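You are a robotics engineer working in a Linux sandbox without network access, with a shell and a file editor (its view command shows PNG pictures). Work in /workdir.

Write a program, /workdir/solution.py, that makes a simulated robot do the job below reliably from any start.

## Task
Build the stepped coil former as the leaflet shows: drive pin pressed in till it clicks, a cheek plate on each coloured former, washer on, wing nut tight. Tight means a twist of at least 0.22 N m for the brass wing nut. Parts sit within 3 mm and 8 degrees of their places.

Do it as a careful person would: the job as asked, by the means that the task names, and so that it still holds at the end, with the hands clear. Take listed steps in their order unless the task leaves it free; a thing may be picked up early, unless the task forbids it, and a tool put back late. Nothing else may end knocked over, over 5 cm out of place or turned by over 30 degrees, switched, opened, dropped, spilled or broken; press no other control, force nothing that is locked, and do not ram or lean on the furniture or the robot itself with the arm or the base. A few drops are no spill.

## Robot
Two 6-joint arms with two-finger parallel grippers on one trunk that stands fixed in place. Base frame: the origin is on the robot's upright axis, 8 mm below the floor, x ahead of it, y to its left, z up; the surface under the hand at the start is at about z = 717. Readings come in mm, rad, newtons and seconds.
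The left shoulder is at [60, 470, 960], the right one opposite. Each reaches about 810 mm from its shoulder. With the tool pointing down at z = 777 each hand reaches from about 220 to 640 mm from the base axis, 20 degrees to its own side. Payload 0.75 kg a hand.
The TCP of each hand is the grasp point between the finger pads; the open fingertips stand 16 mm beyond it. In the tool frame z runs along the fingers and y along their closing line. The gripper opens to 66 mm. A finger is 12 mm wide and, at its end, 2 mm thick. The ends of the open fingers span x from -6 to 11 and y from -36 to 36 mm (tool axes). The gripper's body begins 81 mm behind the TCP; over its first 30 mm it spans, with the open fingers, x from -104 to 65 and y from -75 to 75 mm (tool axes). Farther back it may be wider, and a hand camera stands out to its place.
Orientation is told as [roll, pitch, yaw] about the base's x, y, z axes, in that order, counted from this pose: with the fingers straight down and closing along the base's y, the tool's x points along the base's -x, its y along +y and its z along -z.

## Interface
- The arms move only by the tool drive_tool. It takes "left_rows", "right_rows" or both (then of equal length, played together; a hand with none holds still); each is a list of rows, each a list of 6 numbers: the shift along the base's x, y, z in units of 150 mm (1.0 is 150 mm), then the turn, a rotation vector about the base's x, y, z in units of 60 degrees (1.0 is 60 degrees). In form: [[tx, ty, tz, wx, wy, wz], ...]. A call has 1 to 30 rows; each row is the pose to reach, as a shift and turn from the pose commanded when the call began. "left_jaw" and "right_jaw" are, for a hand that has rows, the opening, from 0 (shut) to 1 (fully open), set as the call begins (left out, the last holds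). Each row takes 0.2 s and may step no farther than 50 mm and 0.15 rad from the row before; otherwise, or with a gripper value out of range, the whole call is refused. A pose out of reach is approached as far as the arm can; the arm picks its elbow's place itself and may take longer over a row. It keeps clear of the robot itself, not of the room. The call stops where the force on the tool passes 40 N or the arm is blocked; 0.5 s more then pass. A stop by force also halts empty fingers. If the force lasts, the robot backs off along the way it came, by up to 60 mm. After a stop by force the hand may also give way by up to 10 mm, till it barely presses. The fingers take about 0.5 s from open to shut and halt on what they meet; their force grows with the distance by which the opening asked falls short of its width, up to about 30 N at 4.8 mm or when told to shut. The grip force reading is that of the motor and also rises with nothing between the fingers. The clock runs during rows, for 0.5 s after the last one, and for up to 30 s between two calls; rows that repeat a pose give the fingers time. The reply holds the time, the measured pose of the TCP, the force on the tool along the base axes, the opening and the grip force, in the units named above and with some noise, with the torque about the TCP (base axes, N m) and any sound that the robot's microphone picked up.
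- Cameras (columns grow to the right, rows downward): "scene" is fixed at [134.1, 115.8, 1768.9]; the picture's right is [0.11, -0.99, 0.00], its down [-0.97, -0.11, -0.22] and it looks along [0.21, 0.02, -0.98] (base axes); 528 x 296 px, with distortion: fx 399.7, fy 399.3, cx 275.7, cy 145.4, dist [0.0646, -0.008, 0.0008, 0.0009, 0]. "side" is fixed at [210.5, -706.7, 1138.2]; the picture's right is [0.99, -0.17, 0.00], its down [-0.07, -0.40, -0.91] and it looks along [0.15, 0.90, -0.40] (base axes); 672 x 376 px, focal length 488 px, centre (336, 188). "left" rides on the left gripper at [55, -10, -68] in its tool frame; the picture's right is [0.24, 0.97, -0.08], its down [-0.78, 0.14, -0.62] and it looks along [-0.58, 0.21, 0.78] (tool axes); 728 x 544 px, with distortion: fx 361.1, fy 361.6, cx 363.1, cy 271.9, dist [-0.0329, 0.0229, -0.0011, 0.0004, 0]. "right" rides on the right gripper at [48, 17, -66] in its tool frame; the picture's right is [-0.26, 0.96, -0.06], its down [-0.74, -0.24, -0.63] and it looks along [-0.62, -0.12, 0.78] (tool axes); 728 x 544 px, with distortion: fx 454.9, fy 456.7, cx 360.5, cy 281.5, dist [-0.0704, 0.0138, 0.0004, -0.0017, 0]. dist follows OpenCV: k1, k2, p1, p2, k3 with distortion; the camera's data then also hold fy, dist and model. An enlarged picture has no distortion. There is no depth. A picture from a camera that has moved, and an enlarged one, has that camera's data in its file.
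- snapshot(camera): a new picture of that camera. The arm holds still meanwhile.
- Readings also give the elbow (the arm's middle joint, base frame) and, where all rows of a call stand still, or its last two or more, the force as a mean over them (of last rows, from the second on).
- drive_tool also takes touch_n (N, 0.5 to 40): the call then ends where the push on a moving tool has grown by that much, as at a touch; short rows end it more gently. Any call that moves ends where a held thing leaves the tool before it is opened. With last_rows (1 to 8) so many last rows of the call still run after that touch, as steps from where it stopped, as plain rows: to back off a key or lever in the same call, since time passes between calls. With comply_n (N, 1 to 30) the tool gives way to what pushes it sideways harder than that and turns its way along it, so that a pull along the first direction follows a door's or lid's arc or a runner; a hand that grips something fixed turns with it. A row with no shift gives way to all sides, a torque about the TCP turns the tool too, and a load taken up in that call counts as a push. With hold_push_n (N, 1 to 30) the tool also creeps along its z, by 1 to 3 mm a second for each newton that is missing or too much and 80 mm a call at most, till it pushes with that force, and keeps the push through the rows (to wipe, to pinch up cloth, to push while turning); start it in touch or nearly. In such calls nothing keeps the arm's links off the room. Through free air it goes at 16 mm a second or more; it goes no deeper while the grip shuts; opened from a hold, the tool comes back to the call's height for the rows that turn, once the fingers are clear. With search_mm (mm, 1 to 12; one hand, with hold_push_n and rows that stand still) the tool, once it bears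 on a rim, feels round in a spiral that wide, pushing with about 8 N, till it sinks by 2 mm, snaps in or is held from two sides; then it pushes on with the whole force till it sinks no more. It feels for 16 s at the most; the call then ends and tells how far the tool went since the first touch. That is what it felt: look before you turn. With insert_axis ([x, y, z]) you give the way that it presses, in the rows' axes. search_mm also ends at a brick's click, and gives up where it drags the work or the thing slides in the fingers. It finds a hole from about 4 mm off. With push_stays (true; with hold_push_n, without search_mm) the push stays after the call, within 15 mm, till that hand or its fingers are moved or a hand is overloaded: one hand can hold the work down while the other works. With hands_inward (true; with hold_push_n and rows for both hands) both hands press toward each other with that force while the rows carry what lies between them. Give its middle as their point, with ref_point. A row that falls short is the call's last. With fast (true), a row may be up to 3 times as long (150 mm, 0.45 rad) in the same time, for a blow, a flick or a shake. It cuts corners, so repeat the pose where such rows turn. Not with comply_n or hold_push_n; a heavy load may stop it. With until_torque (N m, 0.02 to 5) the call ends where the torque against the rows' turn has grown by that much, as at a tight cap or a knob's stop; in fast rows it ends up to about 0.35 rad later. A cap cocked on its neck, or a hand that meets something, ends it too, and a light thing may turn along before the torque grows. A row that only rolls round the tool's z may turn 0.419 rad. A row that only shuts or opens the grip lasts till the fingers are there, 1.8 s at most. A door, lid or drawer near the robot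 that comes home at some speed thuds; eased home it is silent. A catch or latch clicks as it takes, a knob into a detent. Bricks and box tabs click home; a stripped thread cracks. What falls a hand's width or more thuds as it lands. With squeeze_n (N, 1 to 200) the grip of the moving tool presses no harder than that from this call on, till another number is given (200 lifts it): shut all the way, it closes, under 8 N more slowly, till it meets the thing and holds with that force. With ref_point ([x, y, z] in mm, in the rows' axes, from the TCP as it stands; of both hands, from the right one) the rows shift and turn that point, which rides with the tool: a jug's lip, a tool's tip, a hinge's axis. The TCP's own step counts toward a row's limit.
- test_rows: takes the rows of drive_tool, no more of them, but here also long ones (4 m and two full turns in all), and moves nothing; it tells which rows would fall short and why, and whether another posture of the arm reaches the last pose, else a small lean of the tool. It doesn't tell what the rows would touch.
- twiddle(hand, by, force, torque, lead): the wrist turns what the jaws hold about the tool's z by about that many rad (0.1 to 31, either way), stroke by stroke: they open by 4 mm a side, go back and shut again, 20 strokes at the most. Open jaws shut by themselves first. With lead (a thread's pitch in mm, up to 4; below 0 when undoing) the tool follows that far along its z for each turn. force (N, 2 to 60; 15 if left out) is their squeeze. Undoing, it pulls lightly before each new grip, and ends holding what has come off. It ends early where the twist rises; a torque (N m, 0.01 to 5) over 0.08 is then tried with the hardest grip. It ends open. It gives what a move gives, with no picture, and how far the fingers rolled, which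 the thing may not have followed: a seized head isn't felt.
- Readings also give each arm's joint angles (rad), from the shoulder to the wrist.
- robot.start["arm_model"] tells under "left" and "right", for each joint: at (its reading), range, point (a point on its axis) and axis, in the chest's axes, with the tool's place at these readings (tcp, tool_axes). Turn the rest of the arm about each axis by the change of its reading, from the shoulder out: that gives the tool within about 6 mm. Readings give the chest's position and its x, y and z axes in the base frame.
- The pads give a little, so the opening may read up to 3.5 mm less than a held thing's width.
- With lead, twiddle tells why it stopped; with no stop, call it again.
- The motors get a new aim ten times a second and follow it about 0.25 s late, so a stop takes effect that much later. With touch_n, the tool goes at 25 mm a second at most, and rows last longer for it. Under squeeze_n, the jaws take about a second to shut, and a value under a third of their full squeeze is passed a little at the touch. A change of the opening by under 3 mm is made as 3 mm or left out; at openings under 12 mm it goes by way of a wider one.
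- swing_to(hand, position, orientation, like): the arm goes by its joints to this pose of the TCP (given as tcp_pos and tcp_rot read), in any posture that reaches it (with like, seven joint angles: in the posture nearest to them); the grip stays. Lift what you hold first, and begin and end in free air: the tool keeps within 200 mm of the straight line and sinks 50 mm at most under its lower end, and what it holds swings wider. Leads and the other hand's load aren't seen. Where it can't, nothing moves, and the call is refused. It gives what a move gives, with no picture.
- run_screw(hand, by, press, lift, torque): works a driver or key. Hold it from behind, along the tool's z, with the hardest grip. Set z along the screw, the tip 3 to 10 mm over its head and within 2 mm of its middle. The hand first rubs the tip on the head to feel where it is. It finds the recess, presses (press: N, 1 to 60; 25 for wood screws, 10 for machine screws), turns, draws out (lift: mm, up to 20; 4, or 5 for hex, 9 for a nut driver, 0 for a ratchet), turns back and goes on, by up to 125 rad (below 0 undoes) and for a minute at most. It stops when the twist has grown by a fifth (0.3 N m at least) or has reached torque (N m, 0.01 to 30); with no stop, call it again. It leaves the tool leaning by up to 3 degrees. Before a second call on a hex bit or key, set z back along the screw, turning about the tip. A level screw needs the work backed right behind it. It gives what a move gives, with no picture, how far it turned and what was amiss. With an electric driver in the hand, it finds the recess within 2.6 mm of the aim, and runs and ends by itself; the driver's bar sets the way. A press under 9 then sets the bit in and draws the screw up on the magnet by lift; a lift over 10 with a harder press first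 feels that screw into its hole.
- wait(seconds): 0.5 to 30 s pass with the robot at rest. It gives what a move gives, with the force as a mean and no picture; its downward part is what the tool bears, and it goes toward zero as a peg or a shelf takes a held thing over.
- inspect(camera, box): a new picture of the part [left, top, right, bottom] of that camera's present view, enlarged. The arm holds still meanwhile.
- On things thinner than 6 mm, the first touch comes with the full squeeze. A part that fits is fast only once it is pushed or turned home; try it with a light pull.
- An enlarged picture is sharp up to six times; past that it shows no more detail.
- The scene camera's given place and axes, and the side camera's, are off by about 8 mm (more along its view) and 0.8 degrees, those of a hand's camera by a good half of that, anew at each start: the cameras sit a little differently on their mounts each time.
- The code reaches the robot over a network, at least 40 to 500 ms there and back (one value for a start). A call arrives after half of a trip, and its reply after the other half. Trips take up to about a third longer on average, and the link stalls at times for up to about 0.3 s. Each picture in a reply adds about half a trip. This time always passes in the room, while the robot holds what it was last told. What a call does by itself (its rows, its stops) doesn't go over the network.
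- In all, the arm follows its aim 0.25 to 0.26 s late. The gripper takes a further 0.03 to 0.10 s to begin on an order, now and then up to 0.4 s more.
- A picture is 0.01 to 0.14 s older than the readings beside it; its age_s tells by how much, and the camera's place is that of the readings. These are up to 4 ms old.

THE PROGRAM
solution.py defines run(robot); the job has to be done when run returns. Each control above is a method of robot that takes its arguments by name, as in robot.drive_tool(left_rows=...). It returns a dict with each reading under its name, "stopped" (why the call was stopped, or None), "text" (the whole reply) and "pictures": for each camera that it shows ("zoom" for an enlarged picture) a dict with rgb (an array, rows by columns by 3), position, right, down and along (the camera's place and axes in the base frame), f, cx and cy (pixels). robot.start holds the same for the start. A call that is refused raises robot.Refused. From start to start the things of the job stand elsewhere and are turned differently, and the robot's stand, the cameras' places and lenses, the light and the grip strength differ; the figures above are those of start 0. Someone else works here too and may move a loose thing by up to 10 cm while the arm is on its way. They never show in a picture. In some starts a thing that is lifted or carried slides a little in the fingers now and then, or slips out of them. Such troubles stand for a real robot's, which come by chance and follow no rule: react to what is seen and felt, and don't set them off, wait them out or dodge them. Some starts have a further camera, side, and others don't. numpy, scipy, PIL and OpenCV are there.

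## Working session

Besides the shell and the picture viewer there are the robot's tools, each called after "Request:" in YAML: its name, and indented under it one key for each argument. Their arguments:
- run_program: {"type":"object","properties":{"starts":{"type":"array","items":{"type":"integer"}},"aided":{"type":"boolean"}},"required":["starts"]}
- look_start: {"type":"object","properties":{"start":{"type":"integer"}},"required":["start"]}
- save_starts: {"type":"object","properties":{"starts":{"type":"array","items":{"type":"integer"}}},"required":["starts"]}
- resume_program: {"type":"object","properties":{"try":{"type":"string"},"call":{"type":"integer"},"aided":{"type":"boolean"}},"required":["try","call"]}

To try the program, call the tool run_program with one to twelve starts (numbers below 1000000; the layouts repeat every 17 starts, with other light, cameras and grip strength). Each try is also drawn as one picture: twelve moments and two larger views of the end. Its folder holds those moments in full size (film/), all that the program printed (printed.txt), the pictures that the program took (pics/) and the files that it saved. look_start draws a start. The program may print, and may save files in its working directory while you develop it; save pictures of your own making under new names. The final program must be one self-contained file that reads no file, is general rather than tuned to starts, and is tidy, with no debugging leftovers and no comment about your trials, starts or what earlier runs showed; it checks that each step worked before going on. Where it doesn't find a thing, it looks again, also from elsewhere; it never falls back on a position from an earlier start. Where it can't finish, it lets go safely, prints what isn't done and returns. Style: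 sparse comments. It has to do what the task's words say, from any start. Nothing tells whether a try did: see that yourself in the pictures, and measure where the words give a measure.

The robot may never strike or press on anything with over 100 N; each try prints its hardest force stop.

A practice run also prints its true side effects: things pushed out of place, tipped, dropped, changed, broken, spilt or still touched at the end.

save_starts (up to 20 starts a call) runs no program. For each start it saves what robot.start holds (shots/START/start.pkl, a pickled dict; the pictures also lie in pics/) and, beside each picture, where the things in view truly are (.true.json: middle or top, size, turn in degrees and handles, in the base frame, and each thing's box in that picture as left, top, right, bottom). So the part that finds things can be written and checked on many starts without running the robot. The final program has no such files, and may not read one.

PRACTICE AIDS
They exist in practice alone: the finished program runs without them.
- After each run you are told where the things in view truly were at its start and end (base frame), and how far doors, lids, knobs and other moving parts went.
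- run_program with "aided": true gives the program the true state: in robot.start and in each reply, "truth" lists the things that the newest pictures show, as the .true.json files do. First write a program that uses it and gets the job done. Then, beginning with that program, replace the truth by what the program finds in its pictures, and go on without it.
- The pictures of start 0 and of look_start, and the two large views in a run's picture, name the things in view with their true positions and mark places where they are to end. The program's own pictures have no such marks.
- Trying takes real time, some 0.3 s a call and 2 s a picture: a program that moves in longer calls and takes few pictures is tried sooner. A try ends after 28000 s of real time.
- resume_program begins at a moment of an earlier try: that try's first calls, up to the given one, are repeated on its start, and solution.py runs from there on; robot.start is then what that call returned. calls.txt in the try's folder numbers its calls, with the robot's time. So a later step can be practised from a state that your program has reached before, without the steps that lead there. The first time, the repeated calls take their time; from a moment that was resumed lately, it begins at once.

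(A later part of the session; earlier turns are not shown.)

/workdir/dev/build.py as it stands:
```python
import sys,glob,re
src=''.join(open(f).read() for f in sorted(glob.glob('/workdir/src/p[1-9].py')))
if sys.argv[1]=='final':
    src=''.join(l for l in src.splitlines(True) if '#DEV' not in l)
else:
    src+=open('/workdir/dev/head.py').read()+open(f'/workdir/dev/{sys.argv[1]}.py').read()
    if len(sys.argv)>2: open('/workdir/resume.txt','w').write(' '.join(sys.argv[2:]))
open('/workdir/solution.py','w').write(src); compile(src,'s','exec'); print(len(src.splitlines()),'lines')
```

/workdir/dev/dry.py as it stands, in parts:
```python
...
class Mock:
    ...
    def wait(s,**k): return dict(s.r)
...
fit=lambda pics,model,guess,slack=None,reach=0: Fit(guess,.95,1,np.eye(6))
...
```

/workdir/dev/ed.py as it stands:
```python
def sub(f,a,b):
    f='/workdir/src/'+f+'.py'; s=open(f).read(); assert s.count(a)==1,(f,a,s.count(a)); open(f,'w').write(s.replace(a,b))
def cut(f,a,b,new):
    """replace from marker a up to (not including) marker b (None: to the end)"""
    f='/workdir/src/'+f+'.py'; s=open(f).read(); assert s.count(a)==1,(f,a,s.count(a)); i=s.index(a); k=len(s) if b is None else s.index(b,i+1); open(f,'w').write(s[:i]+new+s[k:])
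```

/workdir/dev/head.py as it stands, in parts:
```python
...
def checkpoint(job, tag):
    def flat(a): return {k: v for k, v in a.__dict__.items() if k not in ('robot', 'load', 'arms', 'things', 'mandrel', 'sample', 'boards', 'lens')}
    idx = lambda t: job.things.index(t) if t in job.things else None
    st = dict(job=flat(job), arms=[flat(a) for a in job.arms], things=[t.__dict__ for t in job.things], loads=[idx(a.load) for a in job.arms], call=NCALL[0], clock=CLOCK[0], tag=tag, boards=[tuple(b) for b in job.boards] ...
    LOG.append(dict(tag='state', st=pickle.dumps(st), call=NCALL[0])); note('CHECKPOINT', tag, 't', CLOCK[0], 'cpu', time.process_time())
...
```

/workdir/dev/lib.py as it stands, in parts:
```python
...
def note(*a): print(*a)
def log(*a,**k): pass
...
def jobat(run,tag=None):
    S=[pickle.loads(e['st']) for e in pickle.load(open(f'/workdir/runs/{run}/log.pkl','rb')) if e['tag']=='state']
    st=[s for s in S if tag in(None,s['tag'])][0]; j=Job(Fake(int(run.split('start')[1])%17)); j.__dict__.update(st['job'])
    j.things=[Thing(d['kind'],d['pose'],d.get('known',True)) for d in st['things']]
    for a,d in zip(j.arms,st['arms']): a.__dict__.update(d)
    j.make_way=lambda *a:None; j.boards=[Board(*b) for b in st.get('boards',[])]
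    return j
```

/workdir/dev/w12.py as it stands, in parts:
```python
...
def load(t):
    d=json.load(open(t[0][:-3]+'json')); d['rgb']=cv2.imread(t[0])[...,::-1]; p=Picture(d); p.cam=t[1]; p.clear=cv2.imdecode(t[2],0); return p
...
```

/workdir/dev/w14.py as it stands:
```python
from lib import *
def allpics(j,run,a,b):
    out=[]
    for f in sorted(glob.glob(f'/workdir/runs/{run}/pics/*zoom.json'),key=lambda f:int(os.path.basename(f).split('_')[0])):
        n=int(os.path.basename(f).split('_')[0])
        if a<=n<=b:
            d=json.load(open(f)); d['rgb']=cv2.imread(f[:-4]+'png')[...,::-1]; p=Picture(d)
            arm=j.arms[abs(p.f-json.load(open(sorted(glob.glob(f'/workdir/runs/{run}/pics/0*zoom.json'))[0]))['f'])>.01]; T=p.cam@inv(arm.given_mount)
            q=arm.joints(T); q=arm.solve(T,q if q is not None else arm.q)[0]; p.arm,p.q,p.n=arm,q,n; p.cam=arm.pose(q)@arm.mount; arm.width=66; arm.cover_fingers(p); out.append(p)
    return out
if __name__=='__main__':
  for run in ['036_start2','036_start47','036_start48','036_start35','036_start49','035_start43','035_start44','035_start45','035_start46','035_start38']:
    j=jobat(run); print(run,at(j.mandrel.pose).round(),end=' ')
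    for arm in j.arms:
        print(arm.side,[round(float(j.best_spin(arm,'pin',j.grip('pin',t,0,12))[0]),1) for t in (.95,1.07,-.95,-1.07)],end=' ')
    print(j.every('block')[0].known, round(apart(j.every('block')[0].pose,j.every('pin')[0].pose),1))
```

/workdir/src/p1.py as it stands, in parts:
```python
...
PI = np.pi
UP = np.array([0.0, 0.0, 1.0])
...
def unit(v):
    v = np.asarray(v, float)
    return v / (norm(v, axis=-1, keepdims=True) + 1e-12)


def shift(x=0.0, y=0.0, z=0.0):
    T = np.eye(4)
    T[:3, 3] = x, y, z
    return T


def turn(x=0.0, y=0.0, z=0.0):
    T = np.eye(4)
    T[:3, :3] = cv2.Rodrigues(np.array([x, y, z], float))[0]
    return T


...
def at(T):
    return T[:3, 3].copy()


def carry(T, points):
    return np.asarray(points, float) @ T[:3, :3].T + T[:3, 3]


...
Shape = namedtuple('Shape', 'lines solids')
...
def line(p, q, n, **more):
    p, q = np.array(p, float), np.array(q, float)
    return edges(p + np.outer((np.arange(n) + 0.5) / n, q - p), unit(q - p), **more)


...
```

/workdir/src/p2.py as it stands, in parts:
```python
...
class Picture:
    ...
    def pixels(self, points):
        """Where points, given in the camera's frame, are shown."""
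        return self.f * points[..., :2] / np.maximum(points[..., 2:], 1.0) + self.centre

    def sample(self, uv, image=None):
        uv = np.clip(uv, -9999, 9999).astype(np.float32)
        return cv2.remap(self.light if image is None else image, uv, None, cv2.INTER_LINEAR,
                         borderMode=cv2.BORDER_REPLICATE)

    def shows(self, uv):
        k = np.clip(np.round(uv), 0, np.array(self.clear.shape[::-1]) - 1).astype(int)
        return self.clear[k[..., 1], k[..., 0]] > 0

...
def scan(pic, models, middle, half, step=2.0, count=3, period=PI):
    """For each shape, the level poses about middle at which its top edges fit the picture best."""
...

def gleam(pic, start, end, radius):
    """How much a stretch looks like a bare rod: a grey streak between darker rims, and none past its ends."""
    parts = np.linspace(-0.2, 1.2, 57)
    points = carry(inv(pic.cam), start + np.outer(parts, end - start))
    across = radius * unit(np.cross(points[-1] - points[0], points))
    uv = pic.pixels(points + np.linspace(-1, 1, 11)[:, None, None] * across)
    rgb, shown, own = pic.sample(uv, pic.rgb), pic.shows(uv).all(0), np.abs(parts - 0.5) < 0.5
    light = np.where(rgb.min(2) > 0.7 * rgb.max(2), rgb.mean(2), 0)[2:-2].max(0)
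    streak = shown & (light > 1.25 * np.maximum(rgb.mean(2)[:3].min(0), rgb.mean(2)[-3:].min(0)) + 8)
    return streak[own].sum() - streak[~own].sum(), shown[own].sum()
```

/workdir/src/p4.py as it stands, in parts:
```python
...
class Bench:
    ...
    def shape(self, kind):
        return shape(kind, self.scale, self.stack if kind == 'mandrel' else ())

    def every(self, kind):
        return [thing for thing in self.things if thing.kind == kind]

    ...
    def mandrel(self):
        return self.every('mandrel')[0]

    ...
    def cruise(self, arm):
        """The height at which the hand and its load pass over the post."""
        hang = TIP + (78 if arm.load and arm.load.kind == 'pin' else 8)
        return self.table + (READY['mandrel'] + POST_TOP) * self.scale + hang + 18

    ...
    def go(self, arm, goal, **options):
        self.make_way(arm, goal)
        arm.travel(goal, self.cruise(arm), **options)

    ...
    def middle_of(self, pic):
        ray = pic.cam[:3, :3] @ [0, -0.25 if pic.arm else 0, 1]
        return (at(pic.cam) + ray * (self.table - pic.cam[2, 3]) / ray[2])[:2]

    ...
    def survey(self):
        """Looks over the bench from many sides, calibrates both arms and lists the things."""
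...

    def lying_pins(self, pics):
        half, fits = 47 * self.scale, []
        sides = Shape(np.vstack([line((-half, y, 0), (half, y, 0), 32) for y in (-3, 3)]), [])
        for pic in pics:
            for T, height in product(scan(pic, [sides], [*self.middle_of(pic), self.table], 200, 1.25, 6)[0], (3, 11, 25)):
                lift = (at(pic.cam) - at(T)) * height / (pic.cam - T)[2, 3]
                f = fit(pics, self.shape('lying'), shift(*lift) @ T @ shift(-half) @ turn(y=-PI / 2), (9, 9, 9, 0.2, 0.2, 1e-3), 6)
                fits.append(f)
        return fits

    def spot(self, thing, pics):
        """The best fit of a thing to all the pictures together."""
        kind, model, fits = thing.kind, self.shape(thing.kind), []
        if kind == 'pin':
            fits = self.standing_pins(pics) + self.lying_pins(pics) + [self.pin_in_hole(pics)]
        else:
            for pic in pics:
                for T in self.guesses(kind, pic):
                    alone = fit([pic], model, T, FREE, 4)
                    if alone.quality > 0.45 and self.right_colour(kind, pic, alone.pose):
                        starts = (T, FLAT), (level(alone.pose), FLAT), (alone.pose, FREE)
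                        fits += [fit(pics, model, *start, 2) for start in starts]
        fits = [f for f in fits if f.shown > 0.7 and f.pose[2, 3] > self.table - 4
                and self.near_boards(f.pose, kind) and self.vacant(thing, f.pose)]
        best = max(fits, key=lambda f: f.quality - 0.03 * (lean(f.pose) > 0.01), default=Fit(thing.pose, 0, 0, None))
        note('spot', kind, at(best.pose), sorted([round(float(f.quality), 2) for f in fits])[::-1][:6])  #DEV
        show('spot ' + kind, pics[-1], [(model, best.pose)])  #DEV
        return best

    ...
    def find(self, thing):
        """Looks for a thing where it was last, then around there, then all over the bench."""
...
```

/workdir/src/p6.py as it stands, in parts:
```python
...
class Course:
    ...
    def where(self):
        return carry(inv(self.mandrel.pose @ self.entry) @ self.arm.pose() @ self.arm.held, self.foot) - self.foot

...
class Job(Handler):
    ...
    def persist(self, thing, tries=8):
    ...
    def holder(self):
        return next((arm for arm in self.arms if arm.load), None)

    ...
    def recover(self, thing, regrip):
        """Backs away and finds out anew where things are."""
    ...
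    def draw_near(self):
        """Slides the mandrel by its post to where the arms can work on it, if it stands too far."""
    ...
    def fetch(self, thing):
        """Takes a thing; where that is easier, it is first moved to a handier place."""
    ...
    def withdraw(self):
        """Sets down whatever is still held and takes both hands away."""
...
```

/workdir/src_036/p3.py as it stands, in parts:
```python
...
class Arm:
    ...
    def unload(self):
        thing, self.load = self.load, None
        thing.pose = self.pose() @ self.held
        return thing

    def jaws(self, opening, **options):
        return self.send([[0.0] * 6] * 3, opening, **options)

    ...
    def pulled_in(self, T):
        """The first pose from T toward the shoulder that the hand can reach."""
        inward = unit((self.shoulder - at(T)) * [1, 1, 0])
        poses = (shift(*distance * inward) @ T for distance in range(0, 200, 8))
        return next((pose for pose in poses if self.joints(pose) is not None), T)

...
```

```bash
cd /workdir/dev && python3 - <<'E'
from ed import *
cut('p2',"def gleam(",None,'''def gleam(pics, start, end, radius):
    """How much a stretch looks like a bare rod: a grey streak between darker rims, and none past its ends."""
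    parts, score, count = np.linspace(-0.2, 1.2, 57), 0, 0
    own = np.abs(parts - 0.5) < 0.5
    for pic in pics:
        points = carry(inv(pic.cam), start + np.outer(parts, end - start))
        across = radius * unit(np.cross(points[-1] - points[0], points))
        uv = pic.pixels(points + np.linspace(-1, 1, 11)[:, None, None] * across)
        rgb, shown = pic.sample(uv, pic.rgb), pic.shows(uv).all(0)
        light = rgb.mean(2)
        middle = np.where(rgb.min(2) > 0.7 * rgb.max(2), light, 0)[2:-2].max(0)
        streak = shown & (middle > 1.25 * np.maximum(light[:3].min(0), light[-3:].min(0)) + 8)
        score, count = score + streak[own].sum() - streak[~own].sum(), count + shown[own].sum()
    return score / max(count, 70)


def scan_lying(pic, radius, length, middle, half, count=4):
    """Level poses about middle that lie along thin bright streaks."""
    streaks, size = copy(pic), int(2 * radius * pic.f / norm(at(pic.cam) - middle)) + 1
    streaks.rgb = np.dstack([cv2.morphologyEx(pic.rgb.min(2), cv2.MORPH_TOPHAT, np.ones((size, size)))] * 3)
    sides = Shape(np.vstack([line((-length / 2, y, 0), (length / 2, y, 0), 32) for y in (-1.5, 1.5)]), [])
    return scan(streaks, [sides], middle, half, 1.25, count)[0]
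''')
cut('p4',"    def lying_pins(","    def spot(",'''    def lying_pins(self, pics):
        radius, length, fits = 3 * self.scale, 94 * self.scale, []
        for pic in pics:
            for T, height in product(scan_lying(pic, radius, length, [*self.middle_of(pic), self.table], 200), (3, 11, 22, 32)):
                lift = (at(pic.cam) - at(T)) * height / (pic.cam - T)[2, 3]
                guess = shift(*lift) @ T @ shift(-length / 2) @ turn(y=-PI / 2)
                f = fit(pics, self.shape('lying'), guess, (9, 9, 9, 0.2, 0.2, 0.001), 6)
                for pose in (f.pose @ shift(z=z) for z in sorted(range(-20, 21, 2), key=abs)):
                    likeness = gleam(pics, at(pose), carry(pose, -length * UP), radius)
                    fits.append(f._replace(pose=pose, quality=(f.quality + likeness) / 2))
        return fits

''')
E
cat > w15.py <<'E'
from w14 import *
run='036_start2'; j=jobat(run); L=pickle.load(open(f'/workdir/runs/{run}/log.pkl','rb'))
j.mandrel.pose=[e for e in L if e['tag']=='show' and e['name']=='spot mandrel'][-1]['poses'][0]
P=allpics(j,run,276,470); ims=[];names=[]
for k in range(0,len(P)-2,3):
    pics=P[k:k+3]; t=time.time(); fs=sorted([f for f in j.lying_pins(pics) if f.shown>.7],key=lambda f:-f.quality)
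    mid=lambda f:carry(f.pose,-47*j.scale*UP)-[285.3,33,731]
    good=[f for f in fs if norm(mid(f))<40]; bad=[f for f in fs if norm(mid(f))>=40]
    print(pics[0].n,[(round(float(f.quality),2),mid(f).round().tolist()) for f in good[:1]],'bad',[round(float(f.quality),2) for f in bad[:1]],round(time.time()-t,1),end=' | ')
E
python3 w15.py
cat > e13.py <<'E'
def main(j):
    try:
        if not j.things: j.survey(); checkpoint(j, 'survey')
        pin = j.every('pin')[0]
        for t in (j.mandrel, pin):
            if not t.known: j.find(t)
        j.draw_near(); a = at(pin.pose)
        for k in range(3):
            try: j.fetch(pin); break
            except Trouble as e: note('TROUBLE', e); j.recover(pin, False); j.find(pin)
        arm = j.holder(); u = (a[0] * 7.3) % 1; p = a + (0.3 + 0.5 * u) * (at(j.mandrel.pose) - a)
        T = arm.pose(); T[:3, 3] = p[0], p[1], j.cruise(arm)
        j.go(arm, arm.pulled_in(T)); arm.unload(); arm.jaws(20); j.robot.wait(seconds=3)
        j.recover(pin, False); checkpoint(j, 'dropped')
        r = j.robot.snapshot(camera='scene'); note('TRUTH', [t for t in (r.get('truth') or []) if 'pin' in t['name']])
        j.persist(pin, 4); note('DONE'); print('DONE')
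    finally: j.withdraw()
E
cd ..; python3 dev/build.py full && python3 dev/dry.py 2 && python3 dev/build.py e13
```

```text
276 [(0.54, [2.0, -1.0, 8.0])] bad [0.34] 1.6 | 282 [(0.56, [3.0, 7.0, 9.0])] bad [0.47] 1.6 | 290 [(0.52, [4.0, 11.0, -2.0])] bad [0.32] 1.6 | 304 [(0.82, [-0.0, -0.0, -0.0])] bad [0.44] 1.6 | 311 [(0.55, [2.0, 4.0, -0.0])] bad [0.33] 1.6 | 321 [(0.63, [1.0, 3.0, 1.0])] bad [0.4] 1.5 | 327 [(0.6, [-0.0, 2.0, -2.0])] bad [0.34] 1.6 | 336 [(0.25, [34.0, 16.0, -5.0])] bad [0.36] 1.5 | 343 [(0.8, [-0.0, -1.0, 2.0])] bad [0.35] 1.5 | 349 [(0.51, [1.0, -4.0, -23.0])] bad [0.31] 1.6 | 356 [(0.17, [34.0, -2.0, 11.0])] bad [0.38] 1.5 | 364 [(0.81, [-1.0, 2.0, 4.0])] bad [0.41] 1.5 | 372 [(0.29, [34.0, -9.0, -17.0])] bad [0.37] 1.5 | 378 [] bad [0.42] 1.4 | 385 [(0.61, [3.0, 17.0, 9.0])] bad [0.55] 1.5 | 392 [(0.33, [29.0, 9.0, -19.0])] bad [0.4] 1.5 | 398 [(0.71, [-1.0, -1.0, 8.0])] bad [0.36] 1.5 | 406 [(0.53, [1.0, 3.0, 8.0])] bad [0.4] 1.5 | 414 [(0.26, [34.0, -10.0, -17.0])] bad [0.57] 1.4 | 421 [(0.47, [3.0, 3.0, 9.0])] bad [0.36] 1.6 | 427 [(0.77, [-1.0, 0.0, 4.0])] bad [0.34] 1.5 | 436 [(0.74, [1.0, 1.0, -6.0])] bad [0.5] 1.4 | 443 [] bad [0.44] 1.4 | 451 [(0.75, [-0.0, -3.0, 6.0])] bad [0.33] 1.6 | 457 [(0.42, [26.0, 4.0, -29.0])] bad [0.41] 1.5 | 463 [] bad [0.43] 1.5 | 1809 lines
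DONE
2 [680] [1136.5000000000005]
1821 lines
```

Request:
run_program:
  starts: [3,5,7,9,11,14]
  aided: true

```text
start 3: the program ran to its end; ended at 589 s after 232 calls; force stops 0; side effects: none; picture: runs/037_start3/film.png
truly, at the start (base frame, mm): mandrel foot middle [456.0, 36.0, 760.0], turned 29.0 degrees; white former middle [458.0, -105.0, 713.0], turned 93.0 degrees; brown cheek plate middle [384.0, 385.0, 717.0], turned 6.0 degrees; blue former middle [329.0, -148.0, 713.0], turned 102.0 degrees; brown cheek plate middle [393.0, 298.0, 717.0], turned 6.0 degrees; green former middle [335.0, -234.0, 713.0], turned -56.0 degrees; brown cheek plate middle [402.0, 212.0, 717.0], turned 6.0 degrees; yellow former middle [423.0, -352.0, 713.0], turned -18.0 degrees; brown cheek plate middle [269.0, 379.0, 717.0], turned -19.0 degrees; red former middle [436.0, -287.0, 713.0], turned -53.0 degrees; brown cheek plate middle [280.0, 287.0, 717.0], turned -1.0 degrees; wide washer middle [286.0, 200.0, 717.0], turned 110.0 degrees; drive pin middle [335.0, -322.0, 752.0], turned -173.0 degrees; brass wing nut middle [359.0, -373.0, 711.0], turned -90.0 degrees; former board middle [381.0, -227.0, 714.0], turned -87.0 degrees; cheek board middle [335.0, 292.0, 708.0], turned -84.0 degrees
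truly, at the end (base frame, mm): mandrel foot middle [334.0, 2.0, 760.0], turned 48.0 degrees; white former middle [458.0, -105.0, 713.0], turned 93.0 degrees; brown cheek plate middle [384.0, 385.0, 717.0], turned 6.0 degrees; blue former middle [329.0, -148.0, 713.0], turned 102.0 degrees; brown cheek plate middle [393.0, 298.0, 717.0], turned 6.0 degrees; green former middle [335.0, -234.0, 713.0], turned -56.0 degrees; brown cheek plate middle [402.0, 212.0, 717.0], turned 6.0 degrees; yellow former middle [423.0, -353.0, 713.0], turned -18.0 degrees; brown cheek plate middle [269.0, 379.0, 717.0], turned -19.0 degrees; red former middle [436.0, -287.0, 713.0], turned -53.0 degrees; brown cheek plate middle [280.0, 287.0, 717.0], turned -1.0 degrees; wide washer middle [286.0, 200.0, 717.0], turned 110.0 degrees; drive pin middle [395.0, -202.0, 710.0], turned -93.0 degrees; brass wing nut middle [359.0, -373.0, 711.0], turned -90.0 degrees; cheek board middle [335.0, 292.0, 708.0], turned -84.0 degrees; former board middle [381.0, -227.0, 714.0], turned -87.0 degrees
ote('DONE'); print('DONE')
    ~~~~~~~~~^^^^^^^^
  File "solution.py", line 1398, in persist
    return self.install(thing)
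           ~~~~~~~~~~~~^^^^^^^
  File "solution.py", line 1428, in install
    self.fetch(thing)
    ~~~~~~~~~~^^^^^^^
  File "solution.py", line 1521, in fetch
    self.take(thing, plan)
    ~~~~~~~~~^^^^^^^^^^^^^
  File "solution.py", line 1231, in take
    self.grasp(thing, plan)
    ~~~~~~~~~~^^^^^^^^^^^^^
  File "solution.py", line 1228, in grasp
    raise Trouble(f'the fingers did not get the {NAMES[kind]}')
<run_path>.Trouble: the fingers did not get the drive pin

start 5: the program ran to its end; ended at 620 s after 233 calls; force stops 0; side effects: none; picture: runs/037_start5/film.png
truly, at the start (base frame, mm): mandrel foot middle [514.0, 4.0, 765.0], turned -131.0 degrees; white former middle [368.0, -150.0, 716.0], turned 132.0 degrees; brown cheek plate middle [464.0, 365.0, 721.0], turned -9.0 degrees; blue former middle [495.0, -154.0, 716.0], turned -123.0 degrees; brown cheek plate middle [451.0, 281.0, 721.0], turned -9.0 degrees; green former middle [340.0, -239.0, 716.0], turned -71.0 degrees; brown cheek plate middle [438.0, 197.0, 721.0], turned -9.0 degrees; yellow former middle [455.0, -334.0, 716.0], turned 37.0 degrees; brown cheek plate middle [343.0, 384.0, 721.0], turned -9.0 degrees; red former middle [468.0, -242.0, 716.0], turned 3.0 degrees; brown cheek plate middle [326.0, 302.0, 721.0], turned -161.0 degrees; wide washer middle [317.0, 217.0, 720.0], turned -80.0 degrees; drive pin middle [369.0, -295.0, 757.0], turned 99.0 degrees; brass wing nut middle [370.0, -355.0, 721.0], turned 1.0 degrees; former board middle [407.0, -235.0, 717.0], turned -96.0 degrees; cheek board middle [391.0, 290.0, 711.0], turned -99.0 degrees
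truly, at the end (base frame, mm): mandrel foot middle [326.0, 23.0, 765.0], turned -159.0 degrees; white former middle [369.0, -147.0, 716.0], turned 132.0 degrees; brown cheek plate middle [464.0, 365.0, 721.0], turned -9.0 degrees; blue former middle [496.0, -153.0, 716.0], turned -124.0 degrees; brown cheek plate middle [451.0, 281.0, 721.0], turned -9.0 degrees; green former middle [340.0, -236.0, 716.0], turned -72.0 degrees; brown cheek plate middle [438.0, 197.0, 721.0], turned -9.0 degrees; yellow former middle [455.0, -333.0, 716.0], turned 37.0 degrees; brown cheek plate middle [343.0, 384.0, 721.0], turned -9.0 degrees; red former middle [468.0, -240.0, 716.0], turned 2.0 degrees; brown cheek plate middle [326.0, 302.0, 721.0], turned -161.0 degrees; wide washer middle [317.0, 217.0, 720.0], turned -80.0 degrees; drive pin middle [307.0, 16.0, 765.0], turned 177.0 degrees; brass wing nut middle [368.0, -353.0, 721.0], turned 1.0 degrees; cheek board middle [391.0, 290.0, 711.0], turned -99.0 degrees; former board middle [407.0, -232.0, 717.0], turned -97.0 degrees
DONE

start 7: the program ran to its end; ended at 761 s after 320 calls; force stops 0; side effects: none; picture: runs/037_start7/film.png
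truly, at the start (base frame, mm): mandrel foot middle [488.0, 38.0, 772.0], turned 30.0 degrees; white former middle [425.0, -136.0, 724.0], turned 170.0 degrees; brown cheek plate middle [466.0, 355.0, 730.0], turned -5.0 degrees; blue former middle [304.0, -89.0, 724.0], turned -37.0 degrees; brown cheek plate middle [458.0, 266.0, 730.0], turned -5.0 degrees; green former middle [323.0, -362.0, 716.0], turned 171.0 degrees; brown cheek plate middle [449.0, 177.0, 730.0], turned -5.0 degrees; yellow former middle [337.0, -225.0, 724.0], turned -152.0 degrees; brown cheek plate middle [349.0, 362.0, 730.0], turned 155.0 degrees; red former middle [422.0, -223.0, 724.0], turned 113.0 degrees; brown cheek plate middle [337.0, 281.0, 730.0], turned 174.0 degrees; wide washer middle [329.0, 188.0, 729.0], turned 114.0 degrees; drive pin middle [333.0, -263.0, 764.0], turned -62.0 degrees; brass wing nut middle [251.0, -279.0, 729.0], turned -67.0 degrees; former board middle [357.0, -197.0, 725.0], turned -95.0 degrees; cheek board middle [399.0, 272.0, 719.0], turned -95.0 degrees
truly, at the end (base frame, mm): mandrel foot middle [370.0, 21.0, 772.0], turned 21.0 degrees; white former middle [425.0, -136.0, 724.0], turned 170.0 degrees; brown cheek plate middle [466.0, 355.0, 730.0], turned -5.0 degrees; blue former middle [304.0, -89.0, 724.0], turned -37.0 degrees; brown cheek plate middle [458.0, 266.0, 730.0], turned -5.0 degrees; green former middle [323.0, -362.0, 716.0], turned 171.0 degrees; brown cheek plate middle [449.0, 177.0, 730.0], turned -5.0 degrees; yellow former middle [337.0, -225.0, 724.0], turned -152.0 degrees; brown cheek plate middle [349.0, 362.0, 730.0], turned 155.0 degrees; red former middle [422.0, -223.0, 724.0], turned 113.0 degrees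; brown cheek plate middle [337.0, 281.0, 730.0], turned 174.0 degrees; wide washer middle [329.0, 188.0, 729.0], turned 114.0 degrees; drive pin middle [388.0, 29.0, 772.0], turned -82.0 degrees; brass wing nut middle [251.0, -279.0, 729.0], turned -67.0 degrees; cheek board middle [399.0, 272.0, 719.0], turned -95.0 degrees; former board middle [357.0, -197.0, 725.0], turned -95.0 degrees
DONE

start 9: the program ran to its end; ended at 344 s after 134 calls; force stops 0; side effects: none; picture: runs/037_start9/film.png
truly, at the start (base frame, mm): mandrel foot middle [435.0, 139.0, 764.0], turned 73.0 degrees; white former middle [429.0, -15.0, 717.0], turned -117.0 degrees; brown cheek plate middle [459.0, 524.0, 721.0], turned -12.0 degrees; blue former middle [318.0, 35.0, 717.0], turned -25.0 degrees; brown cheek plate middle [442.0, 442.0, 721.0], turned -12.0 degrees; green former middle [302.0, -44.0, 717.0], turned -13.0 degrees; brown cheek plate middle [425.0, 360.0, 721.0], turned -12.0 degrees; yellow former middle [346.0, -204.0, 717.0], turned 83.0 degrees; brown cheek plate middle [346.0, 548.0, 721.0], turned -12.0 degrees; red former middle [389.0, -91.0, 717.0], turned 96.0 degrees; brown cheek plate middle [329.0, 463.0, 721.0], turned 168.0 degrees; wide washer middle [309.0, 380.0, 721.0], turned -87.0 degrees; drive pin middle [292.0, -139.0, 757.0], turned 37.0 degrees; brass wing nut middle [259.0, -156.0, 722.0], turned 62.0 degrees; former board middle [353.0, -73.0, 718.0], turned -98.0 degrees; cheek board middle [385.0, 454.0, 711.0], turned -102.0 degrees
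truly, at the end (base frame, mm): mandrel foot middle [435.0, 139.0, 764.0], turned 73.0 degrees; white former middle [429.0, -15.0, 717.0], turned -117.0 degrees; brown cheek plate middle [459.0, 524.0, 721.0], turned -12.0 degrees; blue former middle [318.0, 35.0, 717.0], turned -25.0 degrees; brown cheek plate middle [442.0, 442.0, 721.0], turned -12.0 degrees; green former middle [302.0, -44.0, 717.0], turned -13.0 degrees; brown cheek plate middle [425.0, 360.0, 721.0], turned -12.0 degrees; yellow former middle [346.0, -205.0, 717.0], turned 83.0 degrees; brown cheek plate middle [346.0, 548.0, 721.0], turned -12.0 degrees; red former middle [389.0, -91.0, 717.0], turned 96.0 degrees; brown cheek plate middle [329.0, 463.0, 721.0], turned 168.0 degrees; wide washer middle [309.0, 380.0, 721.0], turned -87.0 degrees; drive pin middle [440.0, 158.0, 765.0], turned 43.0 degrees; brass wing nut middle [259.0, -156.0, 722.0], turned 62.0 degrees; cheek board middle [385.0, 454.0, 711.0], turned -102.0 degrees; copper wire middle [675.0, 514.0, 711.0]
DONE

start 11: the program ran to its end; ended at 547 s after 219 calls; force stops 0; side effects: none; picture: runs/037_start11/film.png
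truly, at the start (base frame, mm): mandrel foot middle [448.0, 113.0, 778.0], turned -85.0 degrees; white former middle [321.0, -18.0, 731.0], turned -37.0 degrees; brown cheek plate middle [452.0, 461.0, 735.0], turned -9.0 degrees; blue former middle [296.0, -71.0, 731.0], turned 150.0 degrees; brown cheek plate middle [438.0, 367.0, 735.0], turned -9.0 degrees; green former middle [417.0, -15.0, 731.0], turned 150.0 degrees; brown cheek plate middle [423.0, 273.0, 735.0], turned -9.0 degrees; yellow former middle [419.0, -82.0, 731.0], turned 113.0 degrees; brown cheek plate middle [330.0, 479.0, 735.0], turned -9.0 degrees; red former middle [326.0, -250.0, 728.0], turned -72.0 degrees; brown cheek plate middle [315.0, 385.0, 735.0], turned -9.0 degrees; wide washer middle [301.0, 291.0, 734.0], turned -101.0 degrees; drive pin middle [283.0, -191.0, 771.0], turned -14.0 degrees; brass wing nut middle [332.0, -137.0, 736.0], turned -143.0 degrees; former board middle [349.0, -103.0, 732.0], turned -104.0 degrees; cheek board middle [376.0, 376.0, 725.0], turned -99.0 degrees
truly, at the end (base frame, mm): mandrel foot middle [363.0, 113.0, 778.0], turned -57.0 degrees; white former middle [321.0, -18.0, 731.0], turned -37.0 degrees; brown cheek plate middle [452.0, 461.0, 735.0], turned -9.0 degrees; blue former middle [294.0, -71.0, 731.0], turned 152.0 degrees; brown cheek plate middle [438.0, 367.0, 735.0], turned -9.0 degrees; green former middle [417.0, -15.0, 731.0], turned 150.0 degrees; brown cheek plate middle [423.0, 273.0, 735.0], turned -9.0 degrees; yellow former middle [419.0, -82.0, 731.0], turned 113.0 degrees; brown cheek plate middle [330.0, 479.0, 735.0], turned -9.0 degrees; red former middle [326.0, -250.0, 728.0], turned -72.0 degrees; brown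 cheek plate middle [315.0, 385.0, 735.0], turned -9.0 degrees; wide washer middle [301.0, 291.0, 734.0], turned -101.0 degrees; drive pin middle [418.0, 203.0, 763.0], turned 166.0 degrees; brass wing nut middle [332.0, -137.0, 736.0], turned -143.0 degrees; cheek board middle [376.0, 376.0, 725.0], turned -99.0 degrees; copper wire middle [654.0, 510.0, 726.0]
~~~~~~~^^^^^^^
  File "solution.py", line 1430, in install
    self.set_in_place(self.holder())
    ~~~~~~~~~~~~~~~~~^^^^^^^^^^^^^^^
  File "solution.py", line 1579, in set_in_place
    thing, course = arm.load, self.engage(arm)
                              ~~~~~~~~~~~^^^^^
  File "solution.py", line 1550, in engage
    self.refresh(self.mandrel, [self.check_load(arm)])
                                ~~~~~~~~~~~~~~~^^^^^
  File "solution.py", line 1257, in check_load
    raise Trouble(f'the {NAMES[kind]} sits askew in the fingers')
<run_path>.Trouble: the drive pin sits askew in the fingers

start 14: the program ran to its end; ended at 684 s after 252 calls; force stops 0; side effects: none; picture: runs/037_start14/film.png
truly, at the start (base frame, mm): mandrel foot middle [340.0, 129.0, 762.0], turned 4.0 degrees; white former middle [361.0, -6.0, 716.0], turned 139.0 degrees; brown cheek plate middle [357.0, 493.0, 721.0], turned 2.0 degrees; blue former middle [260.0, -25.0, 716.0], turned 55.0 degrees; brown cheek plate middle [360.0, 405.0, 721.0], turned 2.0 degrees; green former middle [287.0, -240.0, 714.0], turned 81.0 degrees; brown cheek plate middle [364.0, 316.0, 721.0], turned 2.0 degrees; yellow former middle [356.0, -238.0, 709.0], turned -175.0 degrees; brown cheek plate middle [241.0, 489.0, 721.0], turned -18.0 degrees; red former middle [346.0, -72.0, 716.0], turned -171.0 degrees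; brown cheek plate middle [241.0, 402.0, 721.0], turned 167.0 degrees; wide washer middle [243.0, 312.0, 720.0], turned 73.0 degrees; drive pin middle [293.0, -194.0, 754.0], turned -105.0 degrees; brass wing nut middle [236.0, -197.0, 721.0], turned 82.0 degrees; former board middle [319.0, -97.0, 717.0], turned -88.0 degrees; coil former leaflet middle [667.0, 119.0, 837.0], turned -88.0 degrees
truly, at the end (base frame, mm): mandrel foot middle [297.0, 90.0, 762.0], turned -6.0 degrees; white former middle [361.0, -6.0, 716.0], turned 139.0 degrees; brown cheek plate middle [357.0, 493.0, 721.0], turned 2.0 degrees; blue former middle [260.0, -25.0, 716.0], turned 55.0 degrees; brown cheek plate middle [360.0, 405.0, 721.0], turned 2.0 degrees; green former middle [287.0, -240.0, 714.0], turned 81.0 degrees; brown cheek plate middle [364.0, 316.0, 721.0], turned 2.0 degrees; yellow former middle [356.0, -238.0, 709.0], turned -175.0 degrees; brown cheek plate middle [241.0, 489.0, 721.0], turned -18.0 degrees; red former middle [346.0, -73.0, 716.0], turned -171.0 degrees; brown cheek plate middle [241.0, 402.0, 721.0], turned 167.0 degrees; wide washer middle [243.0, 312.0, 720.0], turned 73.0 degrees; drive pin middle [302.0, 37.0, 726.0], turned 39.0 degrees; brass wing nut middle [236.0, -197.0, 721.0], turned 82.0 degrees; cheek board middle [300.0, 403.0, 711.0], turned -88.0 degrees; copper wire middle [570.0, 544.0, 712.0]
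ain
    j.persist(pin, 4); note('DONE'); print('DONE')
    ~~~~~~~~~^^^^^^^^
  File "solution.py", line 1398, in persist
    return self.install(thing)
           ~~~~~~~~~~~~^^^^^^^
  File "solution.py", line 1432, in install
    self.press_pin(self.nearest())
    ~~~~~~~~~~~~~~^^^^^^^^^^^^^^^^
  File "solution.py", line 1644, in press_pin
    top, seat = self.pin_top(arm), at(self.seat('pin'))
                ~~~~~~~~~~~~^^^^^
  File "solution.py", line 1637, in pin_top
    raise Trouble('the drive pin does not stand in its hole')
<run_path>.Trouble: the drive pin does not stand in its hole
```

```bash
cd /workdir && for s in 3 5 7 9 11 14; do echo == $s; sed -n '/CHECKPOINT dropped/,/Traceback/p' runs/037_start$s/notes.txt | grep -vE "settle|mandrel|push|press |straight|CHECKP" | sed "s/'name': 'drive pin', //; s/'size': \[[^]]*\], //; s/  */ /g" | cut -c1-105 | head -34; done
```

```text
== 3
102 TRUTH [{'centre': [395.0, -203.0, 710.0], 'yaw': -93.0, 'tilt': 90, 'foot_top_z': [706.0, 714.0]}]
108 spot pin [ 437.06 -206.23 720.73] [0.63, 0.62, 0.62, 0.61, 0.61, 0.61]
108 FOUND pin [ 437.06 -206.23 720.73] 1.497 0.63
109 plan pin 5.862 right tilt 1.07 19.689 0
113 refresh pin 0.583 1.0 [ 0.01 0.58 0.4 -0.62 0.19 -0.3 ]
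115 refresh pin 0.533 1.0 [-1.32 0.1 -1.89 1.05 0.5 0.06]
118 at grip [0.24 0.24 0.88]
119 width 0.0 5.689
120 TROUBLE the fingers did not get the drive pin
138 spot pin [ 439.81 -206.24 726.74] [0.62, 0.61, 0.61, 0.6, 0.59, 0.59]
138 FOUND pin [ 439.81 -206.24 726.74] 1.426 0.615
139 plan pin 5.415 right tilt 1.07 19.689 0
143 refresh pin 0.6 1.0 [ 0.28 0.36 -0.21 0.11 -0.33 0.04]
145 refresh pin 0.575 1.0 [ 0.13 -0.2 -1.28 0.07 0.87 -0.16]
149 at grip [1.18 0.01 1.48]
152 width 0.0 5.689
153 TROUBLE the fingers did not get the drive pin
171 spot pin [ 438.31 -205.82 727.39] [0.59, 0.58, 0.58, 0.58, 0.58, 0.58]
177 spot pin [ 440.72 -205.42 714.71] [0.53, 0.52, 0.51, 0.51, 0.5, 0.5]
183 spot pin [ 443.71 -208.19 709.11] [0.64, 0.64, 0.63, 0.63, 0.63, 0.63]
183 FOUND pin [ 443.71 -208.19 709.11] 1.464 0.644
184 plan pin 5.422 right tilt 1.07 19.689 0
188 refresh pin 0.817 1.0 [ 0.46 -0.97 1.94 1.51 1.09 -0.81]
190 refresh pin 0.742 1.0 [ 1.55 -0.38 2.25 1.52 2.36 -0.05]
194 at grip [0.44 0.66 0.97]
195 width 0.0 5.689
196 TROUBLE the fingers did not get the drive pin
215 spot pin [ 440.2 -204.85 727.88] [0.64, 0.63, 0.63, 0.62, 0.62, 0.62]
215 FOUND pin [ 440.2 -204.85 727.88] 1.519 0.638
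216 plan pin 5.434 right tilt 1.07 19.689 0
220 refresh pin 0.467 1.0 [-0.19 -0.56 0.6 -0.08 0.43 -0.9 ]
222 refresh pin 0.508 1.0 [-0.4 -0.07 -1.67 -0.57 0.89 -0.1 ]
226 at grip [ 0.61 0.27 -0.97]
227 width 0.0 5.689
== 5
105 TRUTH [{'centre': [335.0, -76.0, 705.0], 'yaw': -85.0, 'tilt': 90, 'foot_top_z': [701.0, 710.0]}]
112 spot pin [290.51 -83.42 704.47] [0.8, 0.8, 0.8, 0.8, 0.8, 0.8]
112 FOUND pin [290.51 -83.42 704.47] 1.499 0.804
113 DRAG [-86.93 23.29 0. ] True
121 at grip [0.5 1.34 2.22]
124 width 9.6 9.891
125 drag [-0.31 -0.27 0.21] [0. 0. 0.] [11.6 12.4 -6.9] 9.6
126 drag [-6.87 -7.23 0.76] [-12.11 3.59 -0. ] [11.7 4.3 -5.1] 9.6
127 drag [-25.74 0.96 0.18] [-30.08 17.48 -0. ] [ 8.4 -7. 1.4] 9.6
128 drag [-48.99 13.29 -0.56] [-37.95 24.18 -0. ] [ 6.2 -9.6 -2.7] 9.6
129 drag [-49.21 13.05 -0.43] [-38.14 23.89 0. ] [13.5 -2.3 -2.1] 9.6
130 drag [-81.07 21.62 -1.22] [-39.62 21.34 0. ] [ 7.6 -3.7 -2.3] 9.6
131 drag [-81.82 21.99 -0.95] [-33.07 19.68 0. ] [ 5. -8.8 -3. ] 9.6
132 drag [-82.27 22.08 -0.88] [-38.18 20.98 0. ] [ 7.9 -7. -2.5] 9.6
133 drag [-83.05 21.76 -0.99] [-39.96 20.7 0. ] [ 9.3 -7.4 -1. ] 9.6
146 REFUSED [283.5 -72.04 720.51] fall short: row 5, 6 (row 5: the arm would meet the robot's body; short
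147 plan pin 8.081 right tilt 1.07 19.935 1
151 refresh pin 0.233 1.0 [-0.21 1.11 0.03 0.02 -0.13 -0.67]
151 TROUBLE the drive pin is not where it was
170 spot pin [289.02 -82.68 709.07] [0.81, 0.81, 0.8, 0.8, 0.79, 0.79]
170 FOUND pin [289.02 -82.68 709.07] 1.542 0.808
171 plan pin 6.838 right tilt 1.07 19.935 0
174 refresh pin 0.85 1.0 [-0.42 0.36 -0.34 -1.8 0.02 -0.29]
176 refresh pin 0.825 1.0 [-0.05 0.06 -2.72 -2.95 -1.61 0.05]
180 at grip [0.08 1.5 3.32]
183 width 4.4 5.935
185 held pin 0.811 0.463 [ 0.65 -0.31 -0. 0.56 3.44 -0. ] w 4.4
189 held pin 0.857 0.438 [ 0.15 0.07 -0. 0.14 -0.65 -0. ] w 4.4
194 witness 0.853 0.843 [ 0.35 0.22 1.3 -0.14 0.01 -0.36] -0.66
195 held pin 0.935 0.588 [-2.11 0.38 1.98 -0.31 -3.17 0.01] w 4.4
199 RUB pin 0 [ 0.34 0.16 -3.64] [-3.8 -4.1 2.6]
203 TRY pin 0 [-0.47 0.24 3.17] [ -1.73 -0.68 -10.78] [-0.9 -1.1 10.4]
204 home pin [ 0.07 0.58 -10.6 ] -13.847
212 pin top 0.925 1.0 [-0.94 -0.33 4.81]
== 7
97 TRUTH [{'centre': [308.0, -154.0, 764.0], 'yaw': -62.0, 'tilt': 0, 'foot_top_z': [718.0, 810.0]}]
104 spot pin [ 304.27 -151.13 814.29] [0.82, 0.52, 0.5, 0.5, 0.49, 0.49]
104 FOUND pin [ 304.27 -151.13 814.29] 0.002 0.817
106 DRAG [-100. 0. 0.] True
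115 at grip [ 1.11 -1.15 1.89]
117 width 9.6 9.822
118 drag [-5.23 1.58 0.33] [0. 0. 0.] [ 12.8 -10.8 -7.5] 9.6
119 drag [-19.85 6.47 0.01] [-9.06 -1.58 -0. ] [12.1 -7. -7.9] 9.6
120 drag [-31.55 8.23 0.2 ] [-17.78 -8.05 -0. ] [14.8 -6.1 -5.5] 9.6
121 drag [-57.87 3.72 -0.06] [-29.08 -16.28 -0. ] [ 8.3 3.6 -4.6] 9.6
122 STOPPED stopped in row 14 (left hand): the held thing left the tool; the commanded pose is now the me
122 drag [-105.77 -22.02 -1.26] [-28.35 -19.99 0. ] [ 0.7 -0.2 -0.5] 0.0
132 plan pin 2.962 left tilt 0.5 19.893 0
134 refresh pin 0.6 1.0 [-0.51 -0.38 -0.02 -0.01 0.02 0.06]
136 refresh pin 0.562 1.0 [-0.05 0.89 0.13 -0.05 0.12 0.27]
141 at grip [-0.17 -1.52 2.58]
144 width 4.3 5.893
146 held pin 0.667 0.637 [ 2.44 -0.7 1.89 -0.42 -13.13 -0.03] w 4.3
150 held pin 0.821 0.7 [-0.57 -0.74 -0.28 -1.1 13.07 0.09] w 4.6
154 witness 0.774 0.886 [ 0.88 -0.89 0.15 0.16 0.09 -0.01] -0.748
155 held pin 0.832 0.725 [-3.24 -0.77 -1.2 0.32 -0.55 0. ] w 4.6
157 RUB pin 0 [4.78 2.75 2.87] [-3.1 3.9 6.1]
159 TRY pin 0 [0.18 0.33 3.26] [ 3.41 -0.57 2.66] [ 0.5 -1.3 9.3]
161 witness 0.812 0.886 [ 0.84 -1.02 0.18 0.15 0.08 -0.03] -0.734
162 held pin 0.759 0.725 [ 0.46 -0.01 0.06 0.14 4.39 0.04] w 4.6
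168 RUB pin 1 [ 0.75 0.45 -3.37] [-0.2 -0.2 2.6]
172 TRY pin 1 [1.58 0.24 5.32] [ 0.87 -1.11 -10. ] [-1.3 1.6 12.9]
173 home pin [ 0.28 -0. -9.81] -13.751
180 pin top 0.775 1.0 [-0.35 -0.57 3.01]
187 pin top 0.822 1.0 [-0.32 -0.45 3.44]
198 SOUND snap
204 pin top 0.8 1.0 [-0.57 1.22 -1.04]
222 pin top 0.775 1.0 [ 0.74 2.24 -0.87]
229 pin top 0.825 1.0 [0.86 2.39 0.73]
== 9
70 TRUTH [{'centre': [343.0, -38.0, 757.0], 'yaw': 40.0, 'tilt': 2, 'foot_top_z': [711.0, 803.0]}]
78 spot pin [341.73 -36.26 803.27] [0.82, 0.43, 0.42, 0.38, 0.37, 0.37]
78 FOUND pin [341.73 -36.26 803.27] 0.002 0.825
80 plan pin 1.549 left tilt 0.25 19.873 0
82 refresh pin 0.45 1.0 [ 0.05 -0.21 -0.17 0.04 -0.08 0.22]
84 refresh pin 0.45 1.0 [ 0.57 -0.04 -0.88 0.03 -0.05 0.05]
89 at grip [ 0.79 -0.29 1.26]
90 width 4.5 5.873
92 held pin 0.85 0.75 [1.15 0.26 0. 0.12 3.25 0. ] w 4.5
96 held pin 0.814 0.738 [ 0.07 0.2 -0.01 0.12 -3.35 0.01] w 4.5
100 witness 0.895 0.923 [-0.08 -0.67 -0.07 0.15 -0.09 0.03] -0.072
101 held pin 0.802 0.775 [-2.09 -0.45 -0.63 -0.14 1.17 -0. ] w 4.5
106 RUB pin 0 [-0.28 -0.69 -4.04] [ 0.3 -0.2 1.6]
110 TRY pin 0 [-0.05 0.26 2.65] [ -0.45 0.04 -11.06] [-1.6 2. 14.3]
111 home pin [ -0.6 -0.02 -10.83] -13.705
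118 pin top 0.938 1.0 [ 0.5 -0.24 4.98]
127 SOUND snap
133 pin top 0.906 1.0 [0.41 0.28 0.44]
133 DONE
134 END t 343.9 cpu 59.978
== 11
100 TRUTH [{'centre': [269.0, -80.0, 739.0], 'yaw': -23.0, 'tilt': 105, 'foot_top_z': [724.0, 755.0]}]
108 spot pin [ 250.35 -103.1 740.58] [0.54, 0.53, 0.53, 0.53, 0.53, 0.53]
116 spot pin [181.94 139.97 815.05] [0.59, 0.55, 0.54, 0.54, 0.54, 0.54]
123 spot pin [374.38 162.01 814.43] [0.65, 0.64, 0.64, 0.63, 0.63, 0.63]
123 FOUND pin [374.38 162.01 814.43] 0.0 0.621
125 plan pin 1.366 left tilt 0.0 19.816 0
127 refresh pin 0.225 1.0 [-1.17 -0.16 -0.11 0.01 -0. 0.07]
127 TROUBLE the drive pin is not where it was
139 spot pin [369.33 97.54 826.71] [0.51, 0.45, 0.44, 0.42, 0.34, 0.34]
145 spot pin [376.05 99.44 827.01] [0.57, 0.43, 0.43, 0.42, 0.42, 0.42]
151 spot pin [374.62 93.05 828. ] [0.58, 0.44, 0.43, 0.41, 0.41, 0.41]
157 spot pin [328.1 84.09 816.97] [0.61, 0.55, 0.53, 0.49, 0.48, 0.48]
157 FOUND pin [328.1 84.09 816.97] 0.0 0.608
158 plan pin 1.39 left tilt 0.0 19.816 0
160 refresh pin 0.263 1.0 [-0.08 -0.09 0.06 0. -0. 0.03]
160 TROUBLE the drive pin is not where it was
172 spot pin [ 237.77 -111.08 735.79] [0.51, 0.5, 0.5, 0.5, 0.5, 0.49]
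178 spot pin [ 237.9 -114.36 731.61] [0.62, 0.61, 0.6, 0.6, 0.6, 0.6]
178 FOUND pin [ 237.9 -114.36 731.61] 1.442 0.617
179 plan pin 6.34 left tilt 1.07 19.816 0
183 refresh pin 0.733 1.0 [ 1. -0.8 -1.74 2.26 0.75 0.58]
185 refresh pin 0.675 1.0 [-0.12 0.15 0.27 3.21 3.55 0.74]
190 at grip [-0.5 -2.71 3.46]
193 width 4.4 5.816
195 held pin 0.333 0.113 [ 1.46 0.06 2.07 -0.03 13.98 0.05] w 4.4
195 TROUBLE the drive pin sits askew in the fingers
205 held pin 0.762 0.263 [-2.67 -0.39 4.45 -0.2 1.22 0.01] w 4.4
208 held pin 0.304 0.287 [ -4.87 -0.05 2.22 0.01 -21.84 -0.16] w 4.4
208 TROUBLE the drive pin sits askew in the fingers
210 place 0.011 [413. 192. 806.68] 0.524
213 held pin 0.615 0.163 [ 0.38 0.39 0.28 -0.02 4.13 0.03] w 4.4
219 Traceback (most recent call last):
== 14
99 TRUTH [{'centre': [273.0, -88.0, 714.0], 'yaw': -17.0, 'tilt': 90, 'foot_top_z': [710.0, 717.0]}]
107 spot pin [ 262.16 -119.3 706.42] [0.74, 0.73, 0.73, 0.73, 0.73, 0.73]
107 FOUND pin [ 262.16 -119.3 706.42] 1.518 0.736
108 REFUSED [ 267.65 -117.2 722.13] fall short: row 6 (row 6: the arm would meet the robot's body; short 
108 TROUBLE the drive pin cannot be reached
124 spot pin [ 260.4 -123.44 710.67] [0.69, 0.68, 0.67, 0.67, 0.67, 0.67]
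124 FOUND pin [ 260.4 -123.44 710.67] 1.413 0.688
125 REFUSED [ 265.31 -119.97 724.6 ] fall short: row 6 (row 6: the arm would meet the robot's body; short
125 TROUBLE the drive pin cannot be reached
141 spot pin [ 258.22 -132.59 709.5 ] [0.78, 0.78, 0.77, 0.77, 0.77, 0.77]
141 FOUND pin [ 258.22 -132.59 709.5 ] 1.546 0.779
142 REFUSED [ 263.6 -130.01 725.06] fall short: row 6 (row 6: the arm would meet the robot's body; short 
144 plan pin 11.225 left tilt 1.07 19.557 1
148 refresh pin 0.85 1.0 [-1.86 -0.18 1.63 -2.93 0.09 -1.99]
150 refresh pin 0.708 1.0 [-0.13 -1.14 -0.73 0.33 0.83 0.1 ]
154 at grip [ 1.03 -2.28 6.03]
157 width 4.3 5.557
159 held pin 0.829 0.512 [-0.08 0.71 0.6 0.95 3.62 -0.05] w 4.2
163 held pin 0.875 0.5 [ 1.25 -0.2 2.33 0.57 2.66 -0.05] w 4.2
166 held pin 0.897 0.487 [-0.46 0.2 0.95 0.14 6.76 -0.19] w 4.2
168 RUB pin 0 [-0.69 -0.52 -4.46] [-0.2 1.3 1.3]
172 TRY pin 0 [0.03 0.21 3.18] [-5.87 0.13 -9.86] [ 1.6 -2.1 11.9]
174 held pin 0.923 0.487 [-0.94 -0. 1.85 0.29 -2.44 0.01] w 4.2
180 RUB pin 1 [ 0.15 0.49 -4.23] [ 1.4 -2. 1.8]
184 TRY pin 1 [0.16 0.1 3.36] [ -7.64 -0.52 -11.05] [-0.8 4.7 11.2]
186 held pin 0.805 0.512 [-2.38 0.19 0.47 0.28 -8.81 0.32] w 4.2
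188 RUB pin 2 [-0.21 0.25 -4.28] [-3.6 10. 1.9]
192 TRY pin 2 [ 0.37 -0.33 2.67] [-6.91 -0.3 -9.72] [-1.3 9.4 13.2]
194 held pin 0.837 0.537 [-2.45 0.2 0.13 -1.25 -9.99 0.33] w 4.2
194 TROUBLE the left hand cannot reach [298. 69. 811.]
208 held pin 0.909 0.55 [-0.1 0.07 0. -0.03 -1.09 -0. ] w 4.2
213 held pin 0.886 0.55 [-0.06 -0.23 0. 0.08 0.2 0. ] w 4.2
218 witness 0.878 0.835 [ 0.33 -0.71 -0.4 0.17 -0.08 0.06] -0.868
219 held pin 0.558 0.637 [-0.76 0.19 -0.83 -1.21 -6.58 0.05] w 4.2
```

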